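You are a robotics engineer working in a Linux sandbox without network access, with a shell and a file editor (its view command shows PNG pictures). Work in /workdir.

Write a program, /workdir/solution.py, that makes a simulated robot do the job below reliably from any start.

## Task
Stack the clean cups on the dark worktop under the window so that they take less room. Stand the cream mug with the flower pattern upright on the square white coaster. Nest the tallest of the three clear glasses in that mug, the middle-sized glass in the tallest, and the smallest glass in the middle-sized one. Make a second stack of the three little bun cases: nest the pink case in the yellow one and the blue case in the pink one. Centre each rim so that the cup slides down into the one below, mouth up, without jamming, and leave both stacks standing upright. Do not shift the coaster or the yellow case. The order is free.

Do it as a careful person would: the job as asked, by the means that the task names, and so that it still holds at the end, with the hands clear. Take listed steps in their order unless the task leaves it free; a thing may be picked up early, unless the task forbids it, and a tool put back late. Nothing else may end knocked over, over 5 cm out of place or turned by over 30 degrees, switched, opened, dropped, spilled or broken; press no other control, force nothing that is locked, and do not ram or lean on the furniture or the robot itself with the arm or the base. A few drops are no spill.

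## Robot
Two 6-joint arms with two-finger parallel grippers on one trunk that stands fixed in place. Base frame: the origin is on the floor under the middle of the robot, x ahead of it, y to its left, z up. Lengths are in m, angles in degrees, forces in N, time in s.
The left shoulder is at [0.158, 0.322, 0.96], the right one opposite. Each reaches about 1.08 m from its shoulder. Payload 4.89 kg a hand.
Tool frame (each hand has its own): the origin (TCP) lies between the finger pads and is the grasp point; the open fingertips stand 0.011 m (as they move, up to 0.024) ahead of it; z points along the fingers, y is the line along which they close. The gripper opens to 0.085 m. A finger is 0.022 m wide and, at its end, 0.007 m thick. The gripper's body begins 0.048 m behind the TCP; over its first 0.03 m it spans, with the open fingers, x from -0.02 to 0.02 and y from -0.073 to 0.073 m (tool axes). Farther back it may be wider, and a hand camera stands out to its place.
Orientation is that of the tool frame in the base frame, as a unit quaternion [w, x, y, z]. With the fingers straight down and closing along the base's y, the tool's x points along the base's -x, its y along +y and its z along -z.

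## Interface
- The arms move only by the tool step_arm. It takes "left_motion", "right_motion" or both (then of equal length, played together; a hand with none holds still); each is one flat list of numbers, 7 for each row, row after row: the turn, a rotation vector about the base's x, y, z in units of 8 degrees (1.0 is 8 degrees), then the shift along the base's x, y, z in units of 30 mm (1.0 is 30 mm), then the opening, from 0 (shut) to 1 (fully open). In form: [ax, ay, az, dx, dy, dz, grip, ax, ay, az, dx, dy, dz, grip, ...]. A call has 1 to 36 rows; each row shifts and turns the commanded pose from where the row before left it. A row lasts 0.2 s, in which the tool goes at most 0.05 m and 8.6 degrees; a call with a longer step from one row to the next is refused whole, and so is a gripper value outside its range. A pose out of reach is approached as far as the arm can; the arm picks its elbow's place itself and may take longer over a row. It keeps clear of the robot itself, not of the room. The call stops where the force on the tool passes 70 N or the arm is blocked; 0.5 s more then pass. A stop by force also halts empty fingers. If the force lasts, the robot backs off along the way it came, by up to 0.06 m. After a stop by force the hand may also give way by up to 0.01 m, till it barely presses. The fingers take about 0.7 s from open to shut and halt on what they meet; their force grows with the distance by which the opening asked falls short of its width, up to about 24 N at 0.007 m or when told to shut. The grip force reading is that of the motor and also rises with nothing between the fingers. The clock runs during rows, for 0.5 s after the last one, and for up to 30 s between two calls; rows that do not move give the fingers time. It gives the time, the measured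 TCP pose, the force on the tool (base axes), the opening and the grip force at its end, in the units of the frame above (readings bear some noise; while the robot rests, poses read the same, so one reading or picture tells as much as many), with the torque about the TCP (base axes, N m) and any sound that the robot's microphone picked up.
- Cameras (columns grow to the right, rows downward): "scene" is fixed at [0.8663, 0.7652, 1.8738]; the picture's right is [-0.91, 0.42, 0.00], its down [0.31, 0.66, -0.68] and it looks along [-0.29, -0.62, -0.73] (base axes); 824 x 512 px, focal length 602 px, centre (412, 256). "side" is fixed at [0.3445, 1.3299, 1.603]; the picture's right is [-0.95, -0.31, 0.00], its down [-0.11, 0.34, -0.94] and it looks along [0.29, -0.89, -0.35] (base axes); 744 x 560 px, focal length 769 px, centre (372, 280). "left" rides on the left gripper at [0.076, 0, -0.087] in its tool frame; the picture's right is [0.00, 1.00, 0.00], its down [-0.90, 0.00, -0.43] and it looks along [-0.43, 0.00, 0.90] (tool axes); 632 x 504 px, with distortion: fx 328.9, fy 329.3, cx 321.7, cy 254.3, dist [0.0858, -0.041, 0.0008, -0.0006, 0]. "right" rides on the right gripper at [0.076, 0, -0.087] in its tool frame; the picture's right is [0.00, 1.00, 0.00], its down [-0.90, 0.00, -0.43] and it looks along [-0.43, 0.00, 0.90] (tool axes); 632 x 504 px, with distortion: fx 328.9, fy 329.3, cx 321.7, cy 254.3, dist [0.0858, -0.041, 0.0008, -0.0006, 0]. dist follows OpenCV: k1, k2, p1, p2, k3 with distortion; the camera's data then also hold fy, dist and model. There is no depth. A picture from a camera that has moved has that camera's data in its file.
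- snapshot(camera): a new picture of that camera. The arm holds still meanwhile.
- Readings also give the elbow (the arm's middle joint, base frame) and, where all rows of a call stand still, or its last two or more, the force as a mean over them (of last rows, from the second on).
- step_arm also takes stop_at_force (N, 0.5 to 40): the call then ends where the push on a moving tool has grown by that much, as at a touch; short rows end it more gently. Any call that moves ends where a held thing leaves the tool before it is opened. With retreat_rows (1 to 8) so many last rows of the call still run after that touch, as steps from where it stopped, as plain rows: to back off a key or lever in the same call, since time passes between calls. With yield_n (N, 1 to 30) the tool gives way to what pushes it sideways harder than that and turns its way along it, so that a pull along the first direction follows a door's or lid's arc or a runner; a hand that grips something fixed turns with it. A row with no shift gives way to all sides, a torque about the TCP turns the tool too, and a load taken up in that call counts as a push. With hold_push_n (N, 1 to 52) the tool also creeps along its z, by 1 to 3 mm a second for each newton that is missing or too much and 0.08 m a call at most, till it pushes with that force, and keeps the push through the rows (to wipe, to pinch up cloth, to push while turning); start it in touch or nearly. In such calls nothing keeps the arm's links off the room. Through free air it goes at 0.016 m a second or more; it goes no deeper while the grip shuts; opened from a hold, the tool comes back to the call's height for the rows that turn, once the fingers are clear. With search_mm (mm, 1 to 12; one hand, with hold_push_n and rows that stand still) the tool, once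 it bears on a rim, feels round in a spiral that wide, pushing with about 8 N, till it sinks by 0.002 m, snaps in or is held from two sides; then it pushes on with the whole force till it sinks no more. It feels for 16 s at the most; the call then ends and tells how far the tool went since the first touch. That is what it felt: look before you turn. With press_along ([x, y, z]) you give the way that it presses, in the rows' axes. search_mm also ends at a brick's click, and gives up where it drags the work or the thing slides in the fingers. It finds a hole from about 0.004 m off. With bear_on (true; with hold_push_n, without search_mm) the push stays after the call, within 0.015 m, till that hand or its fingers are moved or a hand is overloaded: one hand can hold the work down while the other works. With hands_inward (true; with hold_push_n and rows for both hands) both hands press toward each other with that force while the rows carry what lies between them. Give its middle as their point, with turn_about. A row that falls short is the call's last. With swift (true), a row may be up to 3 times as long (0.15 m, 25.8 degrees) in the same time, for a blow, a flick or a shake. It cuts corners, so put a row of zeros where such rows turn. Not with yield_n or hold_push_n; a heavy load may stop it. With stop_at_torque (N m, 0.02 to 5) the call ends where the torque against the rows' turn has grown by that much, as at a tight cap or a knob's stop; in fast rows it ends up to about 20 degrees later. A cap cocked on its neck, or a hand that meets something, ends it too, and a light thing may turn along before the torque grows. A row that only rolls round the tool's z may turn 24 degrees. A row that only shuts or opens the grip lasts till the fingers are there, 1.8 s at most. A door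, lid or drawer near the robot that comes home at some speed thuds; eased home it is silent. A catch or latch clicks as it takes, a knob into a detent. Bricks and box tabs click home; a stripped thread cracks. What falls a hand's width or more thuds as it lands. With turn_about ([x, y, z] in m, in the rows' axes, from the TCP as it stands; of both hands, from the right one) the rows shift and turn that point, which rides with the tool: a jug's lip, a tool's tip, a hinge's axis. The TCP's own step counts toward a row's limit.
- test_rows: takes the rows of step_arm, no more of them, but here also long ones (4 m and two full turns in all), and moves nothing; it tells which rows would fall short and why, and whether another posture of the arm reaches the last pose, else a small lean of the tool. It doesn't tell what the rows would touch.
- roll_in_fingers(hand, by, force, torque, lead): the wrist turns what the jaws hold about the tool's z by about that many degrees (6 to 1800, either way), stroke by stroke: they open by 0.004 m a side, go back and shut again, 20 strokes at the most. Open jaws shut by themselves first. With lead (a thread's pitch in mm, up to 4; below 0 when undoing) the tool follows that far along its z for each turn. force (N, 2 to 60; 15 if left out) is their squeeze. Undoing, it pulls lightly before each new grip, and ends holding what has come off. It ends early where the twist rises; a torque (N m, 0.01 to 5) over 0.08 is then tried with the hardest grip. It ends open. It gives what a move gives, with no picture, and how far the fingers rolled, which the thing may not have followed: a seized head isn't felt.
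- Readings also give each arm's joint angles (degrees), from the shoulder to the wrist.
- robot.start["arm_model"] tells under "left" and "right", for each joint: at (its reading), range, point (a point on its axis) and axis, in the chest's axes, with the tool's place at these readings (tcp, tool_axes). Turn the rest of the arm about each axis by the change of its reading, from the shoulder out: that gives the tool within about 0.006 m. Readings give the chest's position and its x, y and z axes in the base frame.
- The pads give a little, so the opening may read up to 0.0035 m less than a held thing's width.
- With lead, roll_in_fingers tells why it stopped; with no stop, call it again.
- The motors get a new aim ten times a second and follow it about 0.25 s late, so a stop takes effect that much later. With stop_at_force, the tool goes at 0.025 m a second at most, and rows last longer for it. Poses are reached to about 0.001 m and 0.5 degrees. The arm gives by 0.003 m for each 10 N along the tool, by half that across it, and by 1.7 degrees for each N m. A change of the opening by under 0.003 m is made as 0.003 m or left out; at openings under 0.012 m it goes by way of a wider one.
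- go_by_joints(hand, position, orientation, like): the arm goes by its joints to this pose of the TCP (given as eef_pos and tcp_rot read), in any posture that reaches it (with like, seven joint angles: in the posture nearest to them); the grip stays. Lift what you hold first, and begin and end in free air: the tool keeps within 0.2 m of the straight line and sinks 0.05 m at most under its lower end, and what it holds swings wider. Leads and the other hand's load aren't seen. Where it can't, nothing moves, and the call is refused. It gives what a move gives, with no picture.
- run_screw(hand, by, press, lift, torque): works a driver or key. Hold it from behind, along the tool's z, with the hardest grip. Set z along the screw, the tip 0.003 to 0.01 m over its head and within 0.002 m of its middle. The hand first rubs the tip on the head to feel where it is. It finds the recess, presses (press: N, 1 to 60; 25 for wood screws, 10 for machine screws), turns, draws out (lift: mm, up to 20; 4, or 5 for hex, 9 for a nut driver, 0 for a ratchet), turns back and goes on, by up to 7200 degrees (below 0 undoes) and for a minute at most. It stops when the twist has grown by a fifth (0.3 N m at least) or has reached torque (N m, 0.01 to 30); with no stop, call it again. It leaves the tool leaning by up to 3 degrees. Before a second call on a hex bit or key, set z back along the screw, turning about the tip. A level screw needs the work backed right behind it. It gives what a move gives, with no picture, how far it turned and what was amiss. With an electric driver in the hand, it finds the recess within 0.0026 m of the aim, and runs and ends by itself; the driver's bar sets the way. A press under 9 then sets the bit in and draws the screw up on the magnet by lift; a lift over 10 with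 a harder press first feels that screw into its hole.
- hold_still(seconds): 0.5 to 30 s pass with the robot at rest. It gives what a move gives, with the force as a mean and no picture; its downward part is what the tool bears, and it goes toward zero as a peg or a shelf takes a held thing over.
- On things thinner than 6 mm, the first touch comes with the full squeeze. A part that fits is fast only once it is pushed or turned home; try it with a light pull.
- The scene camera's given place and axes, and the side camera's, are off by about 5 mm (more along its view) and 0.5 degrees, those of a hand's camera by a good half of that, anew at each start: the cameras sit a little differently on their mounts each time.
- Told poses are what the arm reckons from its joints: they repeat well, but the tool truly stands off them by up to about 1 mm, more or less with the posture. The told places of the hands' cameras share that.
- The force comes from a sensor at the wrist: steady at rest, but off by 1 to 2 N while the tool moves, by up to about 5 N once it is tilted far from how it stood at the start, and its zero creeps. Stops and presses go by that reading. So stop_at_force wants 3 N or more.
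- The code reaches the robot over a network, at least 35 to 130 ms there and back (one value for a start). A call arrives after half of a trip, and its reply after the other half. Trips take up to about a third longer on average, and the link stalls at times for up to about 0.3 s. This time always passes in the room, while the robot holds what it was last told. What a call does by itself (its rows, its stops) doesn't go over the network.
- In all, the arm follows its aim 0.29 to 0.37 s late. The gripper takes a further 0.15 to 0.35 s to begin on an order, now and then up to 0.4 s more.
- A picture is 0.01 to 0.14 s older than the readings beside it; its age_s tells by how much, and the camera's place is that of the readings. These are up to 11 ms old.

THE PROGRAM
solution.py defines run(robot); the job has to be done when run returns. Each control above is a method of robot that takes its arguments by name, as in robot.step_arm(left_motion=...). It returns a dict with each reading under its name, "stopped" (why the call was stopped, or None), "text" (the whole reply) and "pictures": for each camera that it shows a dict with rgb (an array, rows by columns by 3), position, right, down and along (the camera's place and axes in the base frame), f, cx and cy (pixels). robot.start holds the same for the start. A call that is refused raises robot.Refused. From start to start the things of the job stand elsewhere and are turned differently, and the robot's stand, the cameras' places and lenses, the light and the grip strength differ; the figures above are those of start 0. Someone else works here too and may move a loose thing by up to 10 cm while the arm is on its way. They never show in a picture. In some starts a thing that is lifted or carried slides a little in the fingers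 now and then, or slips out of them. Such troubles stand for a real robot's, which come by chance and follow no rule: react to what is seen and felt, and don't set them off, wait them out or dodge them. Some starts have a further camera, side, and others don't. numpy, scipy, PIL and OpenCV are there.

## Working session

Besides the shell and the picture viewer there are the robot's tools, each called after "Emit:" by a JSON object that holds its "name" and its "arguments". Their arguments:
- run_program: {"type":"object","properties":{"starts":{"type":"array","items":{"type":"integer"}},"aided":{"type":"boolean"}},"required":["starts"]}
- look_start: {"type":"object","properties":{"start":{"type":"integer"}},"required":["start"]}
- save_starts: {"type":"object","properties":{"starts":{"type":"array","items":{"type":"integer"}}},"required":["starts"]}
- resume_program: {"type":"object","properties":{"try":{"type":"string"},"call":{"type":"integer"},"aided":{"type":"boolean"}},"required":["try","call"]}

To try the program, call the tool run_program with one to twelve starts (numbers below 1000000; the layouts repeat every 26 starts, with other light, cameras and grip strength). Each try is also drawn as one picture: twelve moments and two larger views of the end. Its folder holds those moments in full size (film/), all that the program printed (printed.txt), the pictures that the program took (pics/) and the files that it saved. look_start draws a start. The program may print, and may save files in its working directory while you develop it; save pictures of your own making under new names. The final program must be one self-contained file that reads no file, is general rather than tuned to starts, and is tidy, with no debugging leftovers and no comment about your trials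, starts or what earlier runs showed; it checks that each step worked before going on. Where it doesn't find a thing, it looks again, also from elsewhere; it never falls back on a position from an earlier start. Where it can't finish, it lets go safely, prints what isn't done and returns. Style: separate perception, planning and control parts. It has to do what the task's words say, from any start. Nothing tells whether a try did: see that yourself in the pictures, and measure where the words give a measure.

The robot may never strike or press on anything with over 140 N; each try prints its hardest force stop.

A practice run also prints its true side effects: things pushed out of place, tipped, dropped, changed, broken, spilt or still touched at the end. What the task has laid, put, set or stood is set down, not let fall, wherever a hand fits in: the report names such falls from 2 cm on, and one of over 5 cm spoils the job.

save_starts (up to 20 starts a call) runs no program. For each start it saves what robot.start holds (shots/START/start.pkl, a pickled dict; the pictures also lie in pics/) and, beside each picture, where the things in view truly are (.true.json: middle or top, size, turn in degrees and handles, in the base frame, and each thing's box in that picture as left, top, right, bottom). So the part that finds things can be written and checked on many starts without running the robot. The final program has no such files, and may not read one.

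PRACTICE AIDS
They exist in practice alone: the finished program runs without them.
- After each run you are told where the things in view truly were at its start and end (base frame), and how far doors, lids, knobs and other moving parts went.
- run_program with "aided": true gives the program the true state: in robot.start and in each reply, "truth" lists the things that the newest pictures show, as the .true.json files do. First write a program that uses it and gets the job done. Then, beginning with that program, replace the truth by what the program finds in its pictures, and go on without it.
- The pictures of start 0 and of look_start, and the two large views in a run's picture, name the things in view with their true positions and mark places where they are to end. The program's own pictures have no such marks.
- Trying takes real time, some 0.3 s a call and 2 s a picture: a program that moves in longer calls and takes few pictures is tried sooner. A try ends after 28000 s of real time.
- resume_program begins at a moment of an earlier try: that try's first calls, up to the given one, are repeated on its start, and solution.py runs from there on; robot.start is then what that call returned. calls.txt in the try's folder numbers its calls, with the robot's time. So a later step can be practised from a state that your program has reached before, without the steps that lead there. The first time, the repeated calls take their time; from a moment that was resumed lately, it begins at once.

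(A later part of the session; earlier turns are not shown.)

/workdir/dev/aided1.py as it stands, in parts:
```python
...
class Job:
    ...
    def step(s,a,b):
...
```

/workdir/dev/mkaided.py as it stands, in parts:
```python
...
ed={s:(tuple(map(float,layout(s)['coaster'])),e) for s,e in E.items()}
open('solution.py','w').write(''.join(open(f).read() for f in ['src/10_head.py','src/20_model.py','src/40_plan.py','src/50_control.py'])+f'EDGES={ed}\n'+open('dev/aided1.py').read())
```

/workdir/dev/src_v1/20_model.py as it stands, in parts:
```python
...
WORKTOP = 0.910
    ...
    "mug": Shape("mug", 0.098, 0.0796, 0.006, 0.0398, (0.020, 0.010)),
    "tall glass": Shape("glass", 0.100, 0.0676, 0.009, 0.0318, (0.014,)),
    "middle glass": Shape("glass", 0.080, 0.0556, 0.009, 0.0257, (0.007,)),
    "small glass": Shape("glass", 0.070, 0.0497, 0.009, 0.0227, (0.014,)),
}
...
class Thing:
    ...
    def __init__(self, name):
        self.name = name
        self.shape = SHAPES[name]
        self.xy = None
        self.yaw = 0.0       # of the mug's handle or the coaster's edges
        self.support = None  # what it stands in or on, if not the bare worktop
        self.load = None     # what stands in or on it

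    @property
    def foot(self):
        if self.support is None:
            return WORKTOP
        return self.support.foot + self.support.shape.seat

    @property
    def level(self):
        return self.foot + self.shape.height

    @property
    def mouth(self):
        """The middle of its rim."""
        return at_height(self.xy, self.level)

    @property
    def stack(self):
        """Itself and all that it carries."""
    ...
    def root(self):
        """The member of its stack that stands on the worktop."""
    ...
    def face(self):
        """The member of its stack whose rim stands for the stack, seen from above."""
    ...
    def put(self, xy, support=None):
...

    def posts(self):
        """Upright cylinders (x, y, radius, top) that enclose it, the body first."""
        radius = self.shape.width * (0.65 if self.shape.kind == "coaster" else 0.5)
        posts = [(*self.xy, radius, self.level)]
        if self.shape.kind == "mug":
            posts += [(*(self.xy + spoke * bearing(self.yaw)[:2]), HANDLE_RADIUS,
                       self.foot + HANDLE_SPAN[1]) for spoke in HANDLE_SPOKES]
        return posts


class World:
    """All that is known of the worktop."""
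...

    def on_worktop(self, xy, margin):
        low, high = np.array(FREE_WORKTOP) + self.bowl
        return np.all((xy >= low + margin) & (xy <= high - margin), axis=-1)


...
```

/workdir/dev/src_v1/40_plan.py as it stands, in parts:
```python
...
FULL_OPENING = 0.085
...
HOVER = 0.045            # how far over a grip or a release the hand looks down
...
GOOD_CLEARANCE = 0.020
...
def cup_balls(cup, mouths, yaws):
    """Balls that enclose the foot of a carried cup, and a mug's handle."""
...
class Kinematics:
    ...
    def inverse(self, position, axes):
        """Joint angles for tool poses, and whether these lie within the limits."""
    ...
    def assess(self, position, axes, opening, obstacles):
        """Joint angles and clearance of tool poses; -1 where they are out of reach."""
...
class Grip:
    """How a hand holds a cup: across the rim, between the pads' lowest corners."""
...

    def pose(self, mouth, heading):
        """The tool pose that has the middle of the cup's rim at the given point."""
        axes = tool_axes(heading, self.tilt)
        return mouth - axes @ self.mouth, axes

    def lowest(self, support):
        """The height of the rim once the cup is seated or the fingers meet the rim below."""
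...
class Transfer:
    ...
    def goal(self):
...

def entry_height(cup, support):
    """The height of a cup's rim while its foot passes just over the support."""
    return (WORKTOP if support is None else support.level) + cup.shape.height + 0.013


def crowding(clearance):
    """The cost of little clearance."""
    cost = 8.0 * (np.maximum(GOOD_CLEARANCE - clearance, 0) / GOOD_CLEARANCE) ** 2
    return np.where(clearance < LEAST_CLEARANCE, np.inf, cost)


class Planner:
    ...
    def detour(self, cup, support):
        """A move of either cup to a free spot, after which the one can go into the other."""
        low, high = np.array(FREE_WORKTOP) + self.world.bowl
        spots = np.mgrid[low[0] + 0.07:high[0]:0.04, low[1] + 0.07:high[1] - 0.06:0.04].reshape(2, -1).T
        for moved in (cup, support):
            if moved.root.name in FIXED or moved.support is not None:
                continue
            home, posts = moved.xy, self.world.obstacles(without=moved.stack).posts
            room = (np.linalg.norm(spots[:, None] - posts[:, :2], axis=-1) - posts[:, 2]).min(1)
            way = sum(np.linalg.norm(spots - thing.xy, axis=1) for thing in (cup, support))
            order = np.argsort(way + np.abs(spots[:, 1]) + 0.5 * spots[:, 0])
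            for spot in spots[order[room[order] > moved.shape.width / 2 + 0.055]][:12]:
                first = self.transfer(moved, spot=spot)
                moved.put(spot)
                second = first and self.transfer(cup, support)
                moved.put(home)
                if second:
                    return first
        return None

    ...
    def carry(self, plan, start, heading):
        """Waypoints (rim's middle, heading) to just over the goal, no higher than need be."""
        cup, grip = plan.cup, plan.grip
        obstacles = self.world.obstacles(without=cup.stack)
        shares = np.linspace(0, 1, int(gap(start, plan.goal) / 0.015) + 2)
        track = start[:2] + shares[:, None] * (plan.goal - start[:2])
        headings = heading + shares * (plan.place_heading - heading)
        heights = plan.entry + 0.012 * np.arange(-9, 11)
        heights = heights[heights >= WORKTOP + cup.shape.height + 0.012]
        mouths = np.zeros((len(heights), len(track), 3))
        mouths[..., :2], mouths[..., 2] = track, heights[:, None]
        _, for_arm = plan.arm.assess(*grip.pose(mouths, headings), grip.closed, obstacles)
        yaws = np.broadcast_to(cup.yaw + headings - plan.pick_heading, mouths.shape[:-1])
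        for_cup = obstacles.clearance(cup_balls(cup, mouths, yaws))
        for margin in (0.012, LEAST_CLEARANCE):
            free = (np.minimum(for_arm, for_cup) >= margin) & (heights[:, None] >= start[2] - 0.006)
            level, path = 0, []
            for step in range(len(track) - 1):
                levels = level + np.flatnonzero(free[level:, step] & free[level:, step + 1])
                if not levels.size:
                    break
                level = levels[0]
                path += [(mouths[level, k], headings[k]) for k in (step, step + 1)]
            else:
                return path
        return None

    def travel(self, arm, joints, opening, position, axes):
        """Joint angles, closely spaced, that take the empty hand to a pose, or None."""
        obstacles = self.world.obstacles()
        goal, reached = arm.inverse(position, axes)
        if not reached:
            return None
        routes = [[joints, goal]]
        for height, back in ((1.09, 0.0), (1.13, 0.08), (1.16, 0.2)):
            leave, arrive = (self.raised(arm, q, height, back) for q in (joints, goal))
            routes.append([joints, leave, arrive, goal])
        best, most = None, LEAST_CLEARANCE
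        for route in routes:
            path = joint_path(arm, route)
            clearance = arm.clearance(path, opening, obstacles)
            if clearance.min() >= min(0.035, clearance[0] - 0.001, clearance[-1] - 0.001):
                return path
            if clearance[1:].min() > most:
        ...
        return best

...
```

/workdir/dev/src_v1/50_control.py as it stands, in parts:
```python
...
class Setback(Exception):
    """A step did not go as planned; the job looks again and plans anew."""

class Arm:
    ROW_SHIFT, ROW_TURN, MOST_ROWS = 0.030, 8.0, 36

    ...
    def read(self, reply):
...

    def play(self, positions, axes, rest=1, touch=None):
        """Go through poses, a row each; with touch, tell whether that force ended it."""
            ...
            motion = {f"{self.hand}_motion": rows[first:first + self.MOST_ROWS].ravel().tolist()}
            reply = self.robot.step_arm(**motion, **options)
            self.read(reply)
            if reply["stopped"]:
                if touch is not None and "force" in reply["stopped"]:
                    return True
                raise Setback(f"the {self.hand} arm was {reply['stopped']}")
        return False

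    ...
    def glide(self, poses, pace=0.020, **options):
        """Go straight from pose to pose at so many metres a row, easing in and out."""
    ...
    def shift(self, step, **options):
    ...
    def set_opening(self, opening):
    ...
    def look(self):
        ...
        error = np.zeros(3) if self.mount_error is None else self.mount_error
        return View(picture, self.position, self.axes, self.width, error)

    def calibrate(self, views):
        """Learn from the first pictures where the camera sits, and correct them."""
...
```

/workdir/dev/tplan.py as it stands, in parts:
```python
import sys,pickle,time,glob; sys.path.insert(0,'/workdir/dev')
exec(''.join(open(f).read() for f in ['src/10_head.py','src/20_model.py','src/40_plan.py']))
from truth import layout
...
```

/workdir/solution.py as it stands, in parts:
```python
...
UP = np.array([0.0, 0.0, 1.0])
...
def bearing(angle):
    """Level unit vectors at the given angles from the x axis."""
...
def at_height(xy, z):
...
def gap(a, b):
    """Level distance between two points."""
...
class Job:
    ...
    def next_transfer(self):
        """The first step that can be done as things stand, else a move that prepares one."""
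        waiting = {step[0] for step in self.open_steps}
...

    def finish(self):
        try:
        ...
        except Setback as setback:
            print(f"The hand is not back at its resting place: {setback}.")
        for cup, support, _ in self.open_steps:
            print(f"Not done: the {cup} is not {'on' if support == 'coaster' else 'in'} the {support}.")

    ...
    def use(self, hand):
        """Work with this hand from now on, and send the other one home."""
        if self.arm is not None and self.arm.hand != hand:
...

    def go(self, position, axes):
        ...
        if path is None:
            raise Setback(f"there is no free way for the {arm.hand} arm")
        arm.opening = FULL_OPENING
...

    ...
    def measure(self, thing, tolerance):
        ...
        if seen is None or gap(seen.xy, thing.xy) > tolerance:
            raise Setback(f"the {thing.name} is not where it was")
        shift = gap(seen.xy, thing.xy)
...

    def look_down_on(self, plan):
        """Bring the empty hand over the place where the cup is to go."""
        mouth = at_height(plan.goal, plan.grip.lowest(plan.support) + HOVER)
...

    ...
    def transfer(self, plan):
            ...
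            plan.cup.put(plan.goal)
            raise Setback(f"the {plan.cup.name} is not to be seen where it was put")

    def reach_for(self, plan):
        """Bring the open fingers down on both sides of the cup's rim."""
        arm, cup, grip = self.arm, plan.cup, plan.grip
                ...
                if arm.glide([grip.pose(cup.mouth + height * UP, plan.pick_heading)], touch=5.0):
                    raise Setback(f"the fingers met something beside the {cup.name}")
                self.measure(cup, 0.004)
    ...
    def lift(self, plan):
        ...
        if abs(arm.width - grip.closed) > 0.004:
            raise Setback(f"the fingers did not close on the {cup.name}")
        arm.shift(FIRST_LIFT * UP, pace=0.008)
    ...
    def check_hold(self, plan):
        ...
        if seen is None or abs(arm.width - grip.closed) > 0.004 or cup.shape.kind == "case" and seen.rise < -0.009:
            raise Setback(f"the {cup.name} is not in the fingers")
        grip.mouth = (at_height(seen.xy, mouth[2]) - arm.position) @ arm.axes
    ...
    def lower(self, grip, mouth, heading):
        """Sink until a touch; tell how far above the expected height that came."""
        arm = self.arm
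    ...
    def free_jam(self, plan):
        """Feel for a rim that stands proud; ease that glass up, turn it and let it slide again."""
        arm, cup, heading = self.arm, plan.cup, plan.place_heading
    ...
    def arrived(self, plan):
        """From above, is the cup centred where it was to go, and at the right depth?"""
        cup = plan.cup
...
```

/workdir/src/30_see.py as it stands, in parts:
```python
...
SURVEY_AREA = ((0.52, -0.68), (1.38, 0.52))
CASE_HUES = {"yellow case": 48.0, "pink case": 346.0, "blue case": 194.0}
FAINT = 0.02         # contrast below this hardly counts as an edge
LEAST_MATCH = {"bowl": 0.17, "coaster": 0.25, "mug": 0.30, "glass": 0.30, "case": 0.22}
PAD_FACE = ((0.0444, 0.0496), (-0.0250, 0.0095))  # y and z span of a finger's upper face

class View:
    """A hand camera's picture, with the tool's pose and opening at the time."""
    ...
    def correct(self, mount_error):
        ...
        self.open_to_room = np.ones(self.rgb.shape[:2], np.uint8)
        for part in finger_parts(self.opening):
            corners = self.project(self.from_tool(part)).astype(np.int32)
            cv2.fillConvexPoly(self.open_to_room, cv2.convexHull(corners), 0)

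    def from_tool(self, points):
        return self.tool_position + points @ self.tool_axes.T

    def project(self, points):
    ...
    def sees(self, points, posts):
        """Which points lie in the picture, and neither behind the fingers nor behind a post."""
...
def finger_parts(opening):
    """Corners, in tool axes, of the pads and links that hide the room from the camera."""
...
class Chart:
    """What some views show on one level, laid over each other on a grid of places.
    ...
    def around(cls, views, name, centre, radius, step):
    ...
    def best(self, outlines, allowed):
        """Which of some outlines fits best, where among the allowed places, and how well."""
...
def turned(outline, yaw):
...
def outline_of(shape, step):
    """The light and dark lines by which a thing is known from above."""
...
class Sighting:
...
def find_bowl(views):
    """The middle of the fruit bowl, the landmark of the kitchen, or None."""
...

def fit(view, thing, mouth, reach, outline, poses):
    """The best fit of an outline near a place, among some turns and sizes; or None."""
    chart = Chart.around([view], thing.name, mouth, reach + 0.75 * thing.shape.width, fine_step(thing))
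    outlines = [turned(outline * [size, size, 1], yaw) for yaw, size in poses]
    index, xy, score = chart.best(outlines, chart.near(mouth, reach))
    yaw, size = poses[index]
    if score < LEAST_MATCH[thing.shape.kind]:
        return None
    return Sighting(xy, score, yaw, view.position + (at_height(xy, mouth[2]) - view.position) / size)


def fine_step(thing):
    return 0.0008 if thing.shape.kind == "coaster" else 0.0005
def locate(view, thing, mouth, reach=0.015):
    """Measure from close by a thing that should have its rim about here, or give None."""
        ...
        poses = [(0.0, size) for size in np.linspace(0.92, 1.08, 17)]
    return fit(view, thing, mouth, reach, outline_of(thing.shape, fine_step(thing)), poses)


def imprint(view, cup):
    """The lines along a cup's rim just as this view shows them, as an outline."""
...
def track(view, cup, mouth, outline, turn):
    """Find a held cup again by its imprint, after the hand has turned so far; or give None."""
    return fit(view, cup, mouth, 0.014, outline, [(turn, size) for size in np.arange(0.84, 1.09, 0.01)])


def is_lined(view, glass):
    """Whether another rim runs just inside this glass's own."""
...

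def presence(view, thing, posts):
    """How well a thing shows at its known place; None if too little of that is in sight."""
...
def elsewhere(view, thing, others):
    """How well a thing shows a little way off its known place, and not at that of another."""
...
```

View /workdir/dev/z.jpg

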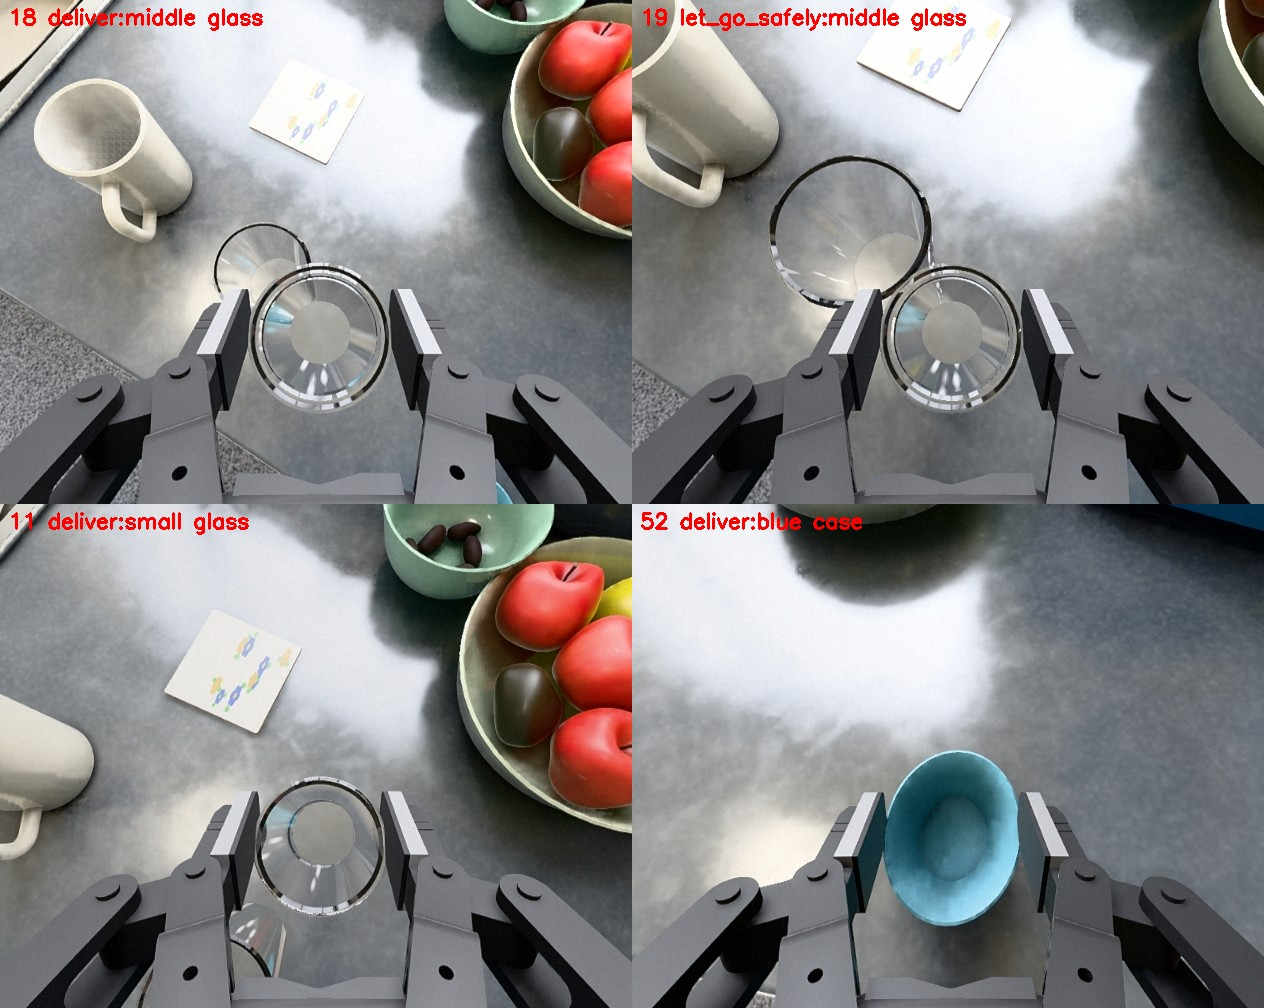

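```bash
cd /workdir && python - <<'E'
s=open('src/30_see.py').read()
s=s.replace('''LEAST_MATCH = {"bowl": 0.17, "coaster": 0.25, "mug": 0.30, "glass": 0.30, "case": 0.22}
''','''LEAST_MATCH = {"bowl": 0.17, "coaster": 0.18, "mug": 0.27, "glass": 0.30, "case": 0.22, "imprint": 0.22}
SURE_MATCH = 0.36
''')
s=s.replace('''        for part in finger_parts(self.opening):
            corners = self.project(self.from_tool(part)).astype(np.int32)
            cv2.fillConvexPoly(self.open_to_room, cv2.convexHull(corners), 0)
''','''        for part in finger_parts(self.opening):
            self.cover(self.from_tool(part))

    def cover(self, corners):
        """Disregard what lies behind the body with these corners."""
        cv2.fillConvexPoly(self.open_to_room, cv2.convexHull(self.project(corners).astype(np.int32)), 0)
''')
a=s.index('def fit(view'); b=s.index('def fine_step')
s=s[:a]+'''def fit(view, thing, mouth, reach, outline, poses):
    """The best fit of an outline near a place, among some turns and sizes."""
    chart = Chart.around([view], thing.name, mouth, reach + 0.75 * thing.shape.width, fine_step(thing))
    outlines = [turned(outline * [size, size, 1], yaw) for yaw, size in poses]
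    index, xy, score = chart.best(outlines, chart.near(mouth, reach))
    yaw, size = poses[index]
    return Sighting(xy, score, yaw, view.position + (at_height(xy, mouth[2]) - view.position) / size)


'''+s[b:]
s=s.replace('''    return fit(view, thing, mouth, reach, outline_of(thing.shape, fine_step(thing)), poses)
''','''    seen = fit(view, thing, mouth, reach, outline_of(thing.shape, fine_step(thing)), poses)
    return seen if seen.score >= LEAST_MATCH[thing.shape.kind] else None
''')
s=s.replace('''    return fit(view, cup, mouth, 0.014, outline, [(turn, size) for size in np.arange(0.84, 1.09, 0.01)])
''','''    seen = fit(view, cup, mouth, 0.014, outline, [(turn, size) for size in np.arange(0.84, 1.09, 0.01)])
    return seen if seen.score >= LEAST_MATCH["imprint"] else None
''')
a=s.index('def presence(')
s=s[:a]+'''def is_missing(view, thing, posts):
    """Whether much of a thing's known place is in sight, and the thing is not there."""
    outline = turned(outline_of(thing.shape, 0.001), thing.yaw)
    in_sight = view.sees(thing.mouth + outline * [1, 1, 0], posts)
    if in_sight.mean() < 0.45:
        return False
    chart = Chart.around([view], thing.name, thing.mouth, 0.01 + 0.75 * thing.shape.width, 0.001)
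    chart.likeness = 1.0
    return chart.best([outline[in_sight]], chart.near(thing.xy, 0.007))[2] < LEAST_MATCH[thing.shape.kind]


def is_astray(view, thing, posts):
    """Whether a thing shows a little way off its known place, where no post stands."""
    chart = Chart.around([view], thing.name, thing.mouth, 0.11 + 0.75 * thing.shape.width, 0.001)
    allowed = chart.near(thing.xy, 0.11) & ~chart.near(thing.xy, 0.020)
    for x, y, radius, _ in posts:
        allowed &= ~chart.near((x, y), radius)
    outline = outline_of(thing.shape, chart.step)
    yaws = np.arange(0.0, 90.0, 3.0) if thing.shape.kind == "coaster" else [0.0]
    return chart.best([turned(outline, yaw) for yaw in yaws], allowed)[2] >= SURE_MATCH
'''
open('src/30_see.py','w').write(s)

s=open('src/20_model.py').read()
s=s.replace('''    def on_worktop(self''','''    def room_for(self, thing, spots):
        """The level distance that would be left round a thing at each of these spots."""
        reach = max(gap((x, y), thing.xy) + radius for x, y, radius, _ in thing.posts())
        posts = self.obstacles(without=thing.stack).posts
        return (np.linalg.norm(spots[:, None] - posts[:, :2], axis=-1) - posts[:, 2]).min(1) - reach

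    def on_worktop(self''')
s=s.replace('''    def posts(self):''','''    def overlaps(self, other):
        """Whether it stands so near that it may hide the other from above."""
        return self.xy is not None and gap(self.xy, other.xy) < 0.62 * (self.shape.width + other.shape.width)

    def posts(self):''')
open('src/20_model.py','w').write(s)

s=open('src/40_plan.py').read()
s=s.replace('''    def pose(self, mouth, heading):''','''    @property
    def sag(self):
        """The extra height that lets the cup clear things even if it slides in the fingers."""
        return max(self.depth - 0.010, 0.0)

    def entry(self, support):
        """The height of the rim while the cup's foot passes just over the support."""
        return (WORKTOP if support is None else support.level + self.sag) + self.shape.height + 0.013

    def pose(self, mouth, heading):''')
a=s.index('    @property\n    def entry(self):'); b=s.index('def crowding')
s=s[:a].rstrip()+'\n\n\n'+s[b:]
s=s.replace('entry_height(cup, support)','grip.entry(support)').replace('plan.entry +','grip.entry(plan.support) +')
s=s.replace('''        for_cup = obstacles.clearance(cup_balls(cup, mouths, yaws))
''','''        obstacles.posts[:, 3] += grip.sag
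        for_cup = obstacles.clearance(cup_balls(cup, mouths, yaws))
''')
s=s.replace('''            home, posts = moved.xy, self.world.obstacles(without=moved.stack).posts
            room = (np.linalg.norm(spots[:, None] - posts[:, :2], axis=-1) - posts[:, 2]).min(1)
''','''            home, room = moved.xy, self.world.room_for(moved, spots)
''').replace("room[order] > moved.shape.width / 2 + 0.055","room[order] > 0.040")
s=s.replace('''    def travel(self''','''    def last_stop(self, plan, path):
        """How many waypoints lead to the last low one where the cup could well be set down."""
        cup, grip = plan.cup, plan.grip
        mouths, headings = (np.array(column) for column in zip(*path))
        standing = mouths * [1, 1, 0] + (WORKTOP + cup.shape.height) * UP
        obstacles = self.world.obstacles(without=cup.stack)
        _, clearance = plan.arm.assess(*grip.pose(standing, headings), grip.wide, obstacles)
        easy = ((mouths[:, 2] <= mouths[0, 2]) & (clearance > 0.008)
                & (self.world.room_for(cup, mouths[:, :2]) > 0.025)
                & self.world.on_worktop(mouths[:, :2], 0.035)
                & (np.linalg.norm(mouths[:, :2] - cup.xy, axis=1) > 0.03))
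        return int(np.flatnonzero(easy)[-1]) + 1 if easy.any() else 0

    def twist(self, plan, grip, mouth, angle):
        """The turn by this angle, either way, for which the hand has more room."""
        angles = np.array([angle, -angle])
        obstacles = self.world.obstacles(without=plan.cup.root.stack)
        joints, clearance = plan.arm.assess(*grip.pose(mouth, plan.place_heading + angles), grip.wide, obstacles)
        rolled = np.sign(joints[:, 6]) != np.sign(plan.arm.inverse(*grip.pose(mouth, plan.place_heading))[0][6])
        return angles[np.argmax(np.minimum(clearance, GOOD_CLEARANCE) + 1e-5 * joints[:, 3] - rolled)]

    def travel(self''')
open('src/40_plan.py','w').write(s)

s=open('src/50_control.py').read()
s=s.replace('''class Arm:
''','''class Slide(Setback):
    """The cup has shifted in the fingers; it is set down and taken anew."""


class Arm:
''')
s=s.replace('''            reply = self.robot.step_arm(**motion, **options)
''','''            try:
                reply = self.robot.step_arm(**motion, **options)
            except self.robot.Refused as refusal:
                raise Setback(f"a move of the {self.hand} arm was refused ({refusal})") from refusal
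''')
s=s.replace('''raise Setback(f"the {self.hand} arm was {reply['stopped']}")''','''raise Setback(reply["stopped"].split(";")[0])''')
s=s.replace("View(picture,","View(self.hand, picture,")
s=s.replace('''    def play(self''','''    @property
    def heading(self):
        return np.degrees(np.arctan2(-self.axes[0, 1], self.axes[1, 1]))

    def play(self''')
open('src/50_control.py','w').write(s)
E
cat > src/60_job.py <<'E'
# ======================================================================
# The job
# ======================================================================

STEPS = (  # cup, what it goes in or on, and the cup that has to go into it first
    ("small glass", "middle glass", None),
    ("middle glass", "tall glass", "small glass"),
    ("tall glass", "mug", "middle glass"),
    ("pink case", "yellow case", None),
    ("blue case", "pink case", "pink case"),
    ("mug", "coaster", "tall glass"),
)
LOOKOUTS = (  # two sets of x, distance to the hand's own side, z, tilt, inward heading
    ((0.65, 0.28, 1.19, 26, 10), (0.83, 0.20, 1.16, 44, 15), (0.75, 0.03, 1.19, 30, 29)),
    ((0.73, 0.29, 1.16, 34, -10), (0.86, 0.13, 1.15, 42, 1), (0.68, 0.06, 1.20, 24, 8)),
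)
PARKED = (0.52, 0.34, 1.20, 30, 12)
MOST_SETBACKS = 24
FIRST_LIFT = 0.012
SLIGHT_SLIDE, LARGE_SLIDE = 0.003, 0.008
JAM_HEIGHT = 0.009                 # the small glass can catch so high in the middle one
JAM_TWISTS = (13, 9, 13, 9, 13)    # turns that let it slide on


class Hold:
    """A cup in the fingers: where it sits in them, and where it could be set down."""

    def __init__(self, plan, arm):
        self.plan, self.arm = plan, arm
        self.cup, self.grip = plan.cup, plan.grip
        self.imprint = None
        self.first_mouth = None
        self.spots = [(plan.cup.xy, plan.pick_heading)]
        self.clear_height = plan.cup.level + FIRST_LIFT  # of the rim, on the way back to a spot

    @property
    def mouth(self):
        return self.arm.position + self.arm.axes @ self.grip.mouth

    @property
    def closed(self):
        """Whether the fingers stand as far apart as the cup would keep them."""
        return self.arm.width > self.grip.closed - 0.004

    @property
    def slide(self):
        return float(np.linalg.norm(self.grip.mouth - self.first_mouth))

    def register(self, view):
        """Note how the cup looks and sits, while it still stands on the worktop."""
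        self.imprint = imprint(view, self.cup)
        self.first_mouth = self.grip.mouth = (self.cup.mouth - self.arm.position) @ self.arm.axes

    def find(self, view):
        """Tell whether the cup is still in the fingers, and note just where."""
        seen = None
        if self.closed and self.imprint is not None:
            mouth = self.arm.position + self.arm.axes @ self.first_mouth
            seen = track(view, self.cup, mouth, self.imprint, self.arm.heading - self.plan.pick_heading)
        if seen is not None:
            self.grip.mouth = (seen.mouth - self.arm.position) @ self.arm.axes
        return seen is not None and (self.grip.mouth - self.first_mouth) @ self.arm.axes[2] > -self.grip.depth

    def follow(self, path):
        self.clear_height = max(self.clear_height, path[-1][0][2])
        self.arm.glide([self.grip.pose(*waypoint) for waypoint in path])

    def lower(self, mouth, heading):
        """Sink until a touch; tell how far above the expected height that came."""
        near = at_height(mouth, min(mouth[2] + 0.006, self.mouth[2]))
        if not self.arm.glide([self.grip.pose(near, heading)], touch=4.5, rest=0):
            self.arm.glide([self.grip.pose(mouth - 0.004 * UP, heading)], touch=3.0, pace=0.002)
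        return self.mouth[2] - mouth[2]

    def put_down(self):
        """Go back to the last spot that is still free, and stand the cup on it."""
        for spot, heading in self.spots[::-1]:
            if gap(self.mouth, spot) > 0.015:
                height = max(self.mouth[2], self.clear_height)
                self.follow([(at_height(self.mouth, height), self.arm.heading), (at_height(spot, height), heading)])
            if self.lower(at_height(self.mouth, WORKTOP + self.cup.shape.height), heading) < 0.012:
                break
        self.let_stand(self.mouth, None)

    def let_stand(self, xy, support):
        self.cup.put(xy, support)
        if self.cup.shape.kind == "mug":
            self.cup.yaw += self.arm.heading - self.plan.pick_heading


class Job:
    def __init__(self, robot):
        self.arms = {hand: Arm(robot, hand) for hand in ("left", "right")}
        self.world = World()
        self.planner = Planner(self.world, [arm.kinematics for arm in self.arms.values()])
        self.arm = None       # the one that is out over the worktop
        self.doubted = set()  # things that have been taken for moved once
        self.setbacks = 0     # since the last step that worked

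    @property
    def open_steps(self):
        return [step for step in STEPS if self.world[step[0]].support is not self.world[step[1]]]

    def work(self):
        unsure = True
        for _ in range(len(STEPS) + MOST_SETBACKS):
            if not self.open_steps:
                return
            try:
                if unsure:
                    self.survey(thorough=self.setbacks > 1)
                unsure = False
                plan = self.next_transfer()
                if plan is None:
                    return
                self.transfer(plan)
                self.setbacks = 0
            except Setback as setback:
                print(f"Trying again: {setback}.")
                self.setbacks += 1
                unsure = not isinstance(setback, Slide)

    def next_transfer(self):
        """The first step that can be done as things stand, else a move that prepares one."""
        waiting = {step[0] for step in self.open_steps}
        ready = [(self.world[cup], self.world[support]) for cup, support, before in self.open_steps
                 if before not in waiting or self.world[before].xy is None]
        ready = [(cup, support) for cup, support in ready if cup.xy is not None and support.xy is not None]
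        for way in (self.planner.transfer, self.planner.detour):
            for cup, support in ready:
                plan = way(cup, support)
                if plan:
                    return plan
        return None

    def finish(self):
        try:
            self.use(None)
        except Setback as setback:
            print(f"The hand is not back at its resting place: {setback}.")
        for cup, support, _ in self.open_steps:
            print(f"Not done: the {cup} is not {'on' if support == 'coaster' else 'in'} the {support}.")

    # -- getting about and looking

    def use(self, hand):
        """Work with this hand from now on, and send the other one home."""
        if self.arm is not None and self.arm.hand != hand:
            self.go(*self.arm.kinematics.lookout(*PARKED))
        self.arm = self.arms.get(hand)

    def go(self, position, axes):
        arm = self.arm
        path = self.planner.travel(arm.kinematics, arm.joints, arm.opening, position, axes)
        if path is None:
            raise Setback(f"there is no free way for the {arm.hand} arm")
        arm.opening = FULL_OPENING
        arm.follow(path)

    def rise(self):
        self.arm.shift(HOVER * UP)

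    def survey(self, thorough):
        """Find all things anew; where in doubt, look once more from elsewhere."""
        world, views, sightings = self.world, [], {}
        for lookouts in LOOKOUTS:
            views += self.look_around(lookouts)
            if world.bowl is None:
                world.bowl = find_bowl(views)
            if world.bowl is not None:
                sightings = search(views, world)
            sure = all(thing in sightings and sightings[thing].score >= SURE_MATCH for thing in world.standing)
            if sure and not thorough:
                break
        coaster, mug = world["coaster"], sightings.get(world["mug"])
        hidden = mug and coaster.xy is not None and gap(mug.xy, coaster.xy) < 0.075
        for thing in world.standing:
            seen = sightings.get(thing)
            if not (thing is coaster and hidden):
                thing.put(seen and seen.xy)
                thing.face.yaw = seen.yaw if seen else 0.0

    def look_around(self, lookouts):
        views = []
        for hand in sorted(self.arms, key=lambda hand: self.arms[hand] is not self.arm):
            self.use(hand)
            own = []
            for lookout in lookouts:
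                self.go(*self.arm.kinematics.lookout(*lookout))
                own.append(self.arm.look())
            self.arm.calibrate(own)
            views += own
        return views

    def measure(self, thing, tolerance):
        """Take a thing's place from a close look, and see that the others are in theirs."""
        view = self.arm.look()
        seen = locate(view, thing.face, thing.face.mouth)
        if seen is None or gap(seen.xy, thing.xy) > tolerance:
            raise Setback(f"the {thing.name} is not where it was")
        thing.root.put(seen.xy)
        for other in self.world.standing:
            if other is not thing.root:
                self.watch(view, other, is_missing)

    def watch(self, view, thing, moved, held=()):
        """Raise a setback, the first time that the given test finds a thing moved."""
        if thing.xy is None or thing in self.doubted:
            return
        if moved(view, thing.face, self.world.obstacles(without=[*thing.stack, *held]).posts):
            self.doubted.add(thing)
            raise Setback(f"the {thing.name} is not where it was")

    def look_down_on(self, plan):
        """Bring the empty hand over the place where the cup is to go."""
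        mouth = at_height(plan.goal, plan.grip.lowest(plan.support) + HOVER)
        self.go(*plan.grip.pose(mouth, plan.place_heading))

    # -- moving one cup

    def transfer(self, plan):
        self.use(plan.arm.hand)
        if plan.support is not None and not (plan.support.name == "coaster" and plan.cup.overlaps(plan.support)):
            self.look_down_on(plan)
            self.measure(plan.support, 0.012)
        self.reach_for(plan)
        hold = Hold(plan, self.arm)
        try:
            self.lift(hold)
            self.carry(hold)
            self.deliver(hold)
        except Setback:
            if not self.recover(hold):
                raise
        else:
            self.arm.set_opening(plan.grip.wide)
            self.rise()
            if not self.arrived(plan):
                raise Setback(f"the {plan.cup.name} is not to be seen where it was put")
        hold.let_stand(plan.goal, plan.support)
        if plan.cup.name == "small glass" and plan.support is not None:
            self.free_jam(plan)

    def reach_for(self, plan):
        """Bring the open fingers down on both sides of the cup's rim."""
        arm, cup, grip = self.arm, plan.cup, plan.grip
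        self.go(*grip.pose(cup.mouth + HOVER * UP, plan.pick_heading))
        self.measure(cup, 0.012)
        arm.opening = grip.wide
        try:
            for height in (0.020, 0.0):
                if arm.glide([grip.pose(cup.mouth + height * UP, plan.pick_heading)], touch=5.0):
                    raise Setback(f"the fingers met something beside the {cup.name}")
                self.measure(cup, 0.004)
        except Setback:
            self.rise()
            raise

    def lift(self, hold):
        arm, cup = self.arm, hold.cup
        arm.set_opening(hold.grip.squeeze)
        if abs(arm.width - hold.grip.closed) > 0.004:
            raise Setback(f"the fingers did not close on the {cup.name}")
        view = arm.look()
        centred = locate(view, cup, cup.mouth, 0.004) if cup.shape.kind != "case" else None
        if centred is not None:
            cup.put(centred.xy)
        hold.register(view)
        arm.shift(FIRST_LIFT * UP, pace=0.008)
        self.check(hold, SLIGHT_SLIDE)

    def check(self, hold, tolerance):
        """See that the cup sits well in the fingers, and that nothing else has moved."""
        cup, view = hold.cup, self.arm.look()
        if not hold.find(view):
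            raise Setback(f"the {cup.name} is not in the fingers")
        view.cover(hold.mouth + 0.58 * cup.shape.width * bearing(np.arange(0.0, 360.0, 15.0)))
        for other in self.world.standing:
            if other is not cup:
                self.watch(view, other, is_missing, cup.stack)
        if hold.slide > (tolerance if self.setbacks < 4 else LARGE_SLIDE):
            raise Slide(f"the {cup.name} has slid in the fingers")
        return view

    def carry(self, hold):
        """Carry the cup low to the last free spot, look again, then lift it over the goal."""
        plan = hold.plan
        path = self.planner.carry(plan, hold.mouth, plan.pick_heading)
        if path is None:
            raise Setback(f"there is no free way for the {hold.cup.name}")
        stop = self.planner.last_stop(plan, path) if plan.support is not None else 0
        if stop:
            hold.follow(path[:stop])
            hold.spots.append(path[stop - 1])
            self.check(hold, SLIGHT_SLIDE)
        hold.follow(path[stop:])
        view = self.check(hold, LARGE_SLIDE)
        if plan.support is not None:
            self.watch(view, plan.support.root, is_astray, hold.cup.stack)

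    def deliver(self, hold):
        """Lower the cup until it is seated or the fingers meet the rim below."""
        plan, grip = hold.plan, hold.grip
        if gap(hold.mouth, plan.goal) > 0.002:
            hold.follow([(at_height(plan.goal, hold.mouth[2]), plan.place_heading)])
        above = hold.lower(at_height(plan.goal, grip.lowest(plan.support)), plan.place_heading)
        if above > grip.depth or above < -0.003 and hold.cup.shape.kind != "case":
            raise Setback(f"the {hold.cup.name} did not come to rest where it should")

    def arrived(self, plan):
        """From above, is the cup centred where it was to go, and at the right depth?"""
        cup, support, view = plan.cup, plan.support, self.arm.look()
        if cup.name == "small glass" and support is not None:
            seen = locate(view, support, support.mouth, 0.010)
            if seen is not None:
                support.root.put(seen.xy)
            return seen is not None and is_lined(view, support)
        foot = WORKTOP if support is None else support.foot + support.shape.seat
        mouth = at_height(plan.goal, foot + cup.shape.height)
        seen = locate(view, cup, mouth, 0.012)
        return seen is not None and gap(seen.xy, mouth) < 0.008 and abs(seen.mouth[2] - mouth[2]) < 0.009

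    def recover(self, hold):
        """After a setback, set the cup down and let go; tell whether it has slid into place."""
        plan = hold.plan
        try:
            held = hold.find(self.arm.look()) or hold.closed and hold.cup.shape.kind != "case"
            if held:
                hold.put_down()
        finally:
            self.arm.set_opening(plan.grip.wide)
            over_goal = plan.support is not None and gap(hold.mouth, plan.goal) < 0.05
            self.rise()
        if held or not over_goal:
            return False
        self.look_down_on(plan)
        return self.arrived(plan)

    def free_jam(self, plan):
        """Feel for a rim that stands proud; ease that glass up, turn it and let it slide again."""
        arm, cup, heading = self.arm, plan.cup, plan.place_heading
        grip = Grip(cup.shape, plan.grip.tilt, JAM_HEIGHT - 0.0025)
        caught = cup.mouth + JAM_HEIGHT * UP
        eased = caught + 0.006 * UP
        arm.opening = grip.wide
        try:
            for angle in JAM_TWISTS:
                arm.glide([grip.pose(caught, heading)])
                arm.set_opening(grip.squeeze)
                if arm.width < grip.closed - 0.004:
                    return
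                arm.glide([grip.pose(eased, heading)], pace=0.004)
                arm.glide([grip.pose(eased, heading + self.planner.twist(plan, grip, eased, angle))])
                arm.set_opening(grip.wide)
            print(f"The {cup.name} may not have slid all the way down.")
        finally:
            arm.set_opening(grip.wide)
            self.rise()


def run(robot):
    job = Job(robot)
    job.work()
    job.finish()
E
cat > dev/hooks.py <<'E'


# ---- development only
import pickle,time
LOG=[]; TAG=['']; SEEN={}
class Tap:
    def __init__(s,r): s.r=r; s.start=r.start; s.Refused=r.Refused; s.t=0; s.n=0
    def __getattr__(s,k):
        def f(**a):
            rep=getattr(s.r,k)(**a); s.n+=1; s.t=rep.get('time',s.t); s.last=rep
            for l in rep['text'].split('\n'):
                if any(w in l for w in('sound','heard','thud','click')): print(f'  [{s.n}] {TAG[0]}',l[:80])
            for o in rep.get('truth',[]):
                if o['name'] in ('flowered mug','tumbler','juice glass','sherry glass','bun case') and o.get('tilt',0)>8 and o['tilt']//15 not in SEEN.setdefault(o['name'],set()):
                    SEEN[o['name']].add(o['tilt']//15); print(f'  [{s.n}] TILT',TAG[0],o['name'],o['centre'],o['tilt'])
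            return rep
        return f
def wrap(cls,name):
    f=getattr(cls,name)
    def g(self,*a,**k):
        old=TAG[0]; TAG[0]=name+':'+(a[0].cup.name if a and hasattr(a[0],'cup') else '')
        try: return f(self,*a,**k)
        except Setback as e:
            if not hasattr(e,'told'): e.told=1; print(f'  [{JOB.arm.robot.n}/{len(LOG)-1}] {TAG[0]}',end=' ')
            raise
        finally: TAG[0]=old
    setattr(cls,name,g)
for n in('survey','transfer','reach_for','lift','carry','deliver','free_jam','arrived','recover'): wrap(Job,n)
_look=Arm.look
def look(s):
    v=_look(s); r=s.robot.last; p=dict(r['pictures'][s.hand]); p['rgb']=cv2.imencode('.jpg',p['rgb'],[1,97])[1]
    LOG.append(dict(tag=TAG[0],call=s.robot.n,t=s.robot.t,hand=s.hand,pic=p,pos=s.position,axes=s.axes,width=s.width,joints=s.joints,force=s.force,err=s.mount_error,truth=r.get('truth',[]),found=[],
        belief={n:(None if t.xy is None else t.xy.copy(),t.level,t.yaw) for n,t in JOB.world.things.items()},bowl=JOB.world.bowl))
    return v
Arm.look=look
_fit=fit
def fit(view,thing,mouth,*a):
    s=_fit(view,thing,mouth,*a); LOG[-1]['found'].append((thing.name,mouth,(),dict(vars(s),rise=s.mouth[2]-mouth[2]))); return s
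_search=search
def search(v,w):
    r=_search(v,w); LOG[-1]['survey']={t.name:(s.xy,s.score,s.yaw) for t,s in r.items()}
    weak=[f'{t.name} {r[t].score:.2f}' if t in r else t.name+' none' for t in w.standing if t not in r or r[t].score<.42]
    if weak: print('  weak',len(v),weak)
    return r
_lower=Hold.lower
def lower(s,mouth,h):
    a=_lower(s,mouth,h); LOG[-1].setdefault('above',[]).append(a)
    if abs(a)>.0025: print(f'  [{s.arm.robot.n}] above',TAG[0],round(a*1000,1))
    return a
Hold.lower=lower
_find=Hold.find
def find(s,v):
    r=_find(s,v)
    if r and s.slide>.003 and not TAG[0].startswith('recover'): print(f'  slide {TAG[0]}',np.round(1e3*s.arm.axes@(s.grip.mouth-s.first_mouth)))
    return r
Hold.find=find
_so=Arm.set_opening
def so(s,o):
    _so(s,o)
    if TAG[0].startswith('free_jam') and o<.045 and s.width>.0457: print('  jam',s.width)
Arm.set_opening=so
def run(robot):
    global JOB
    JOB=Job(Tap(robot))
    try: JOB.work(); JOB.finish()
    finally: pickle.dump(LOG,open('log.pkl','wb'))
E
sh dev/build.sh dev; python -m pyflakes solution.py 2>&1 | head; df -h /workdir | tail -1; du -sh runs
```

```text
1448 solution.py
python3.13: No module named pyflakes
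/dev/vda        252G  2.3G   79G   3% /
643M	runs
```

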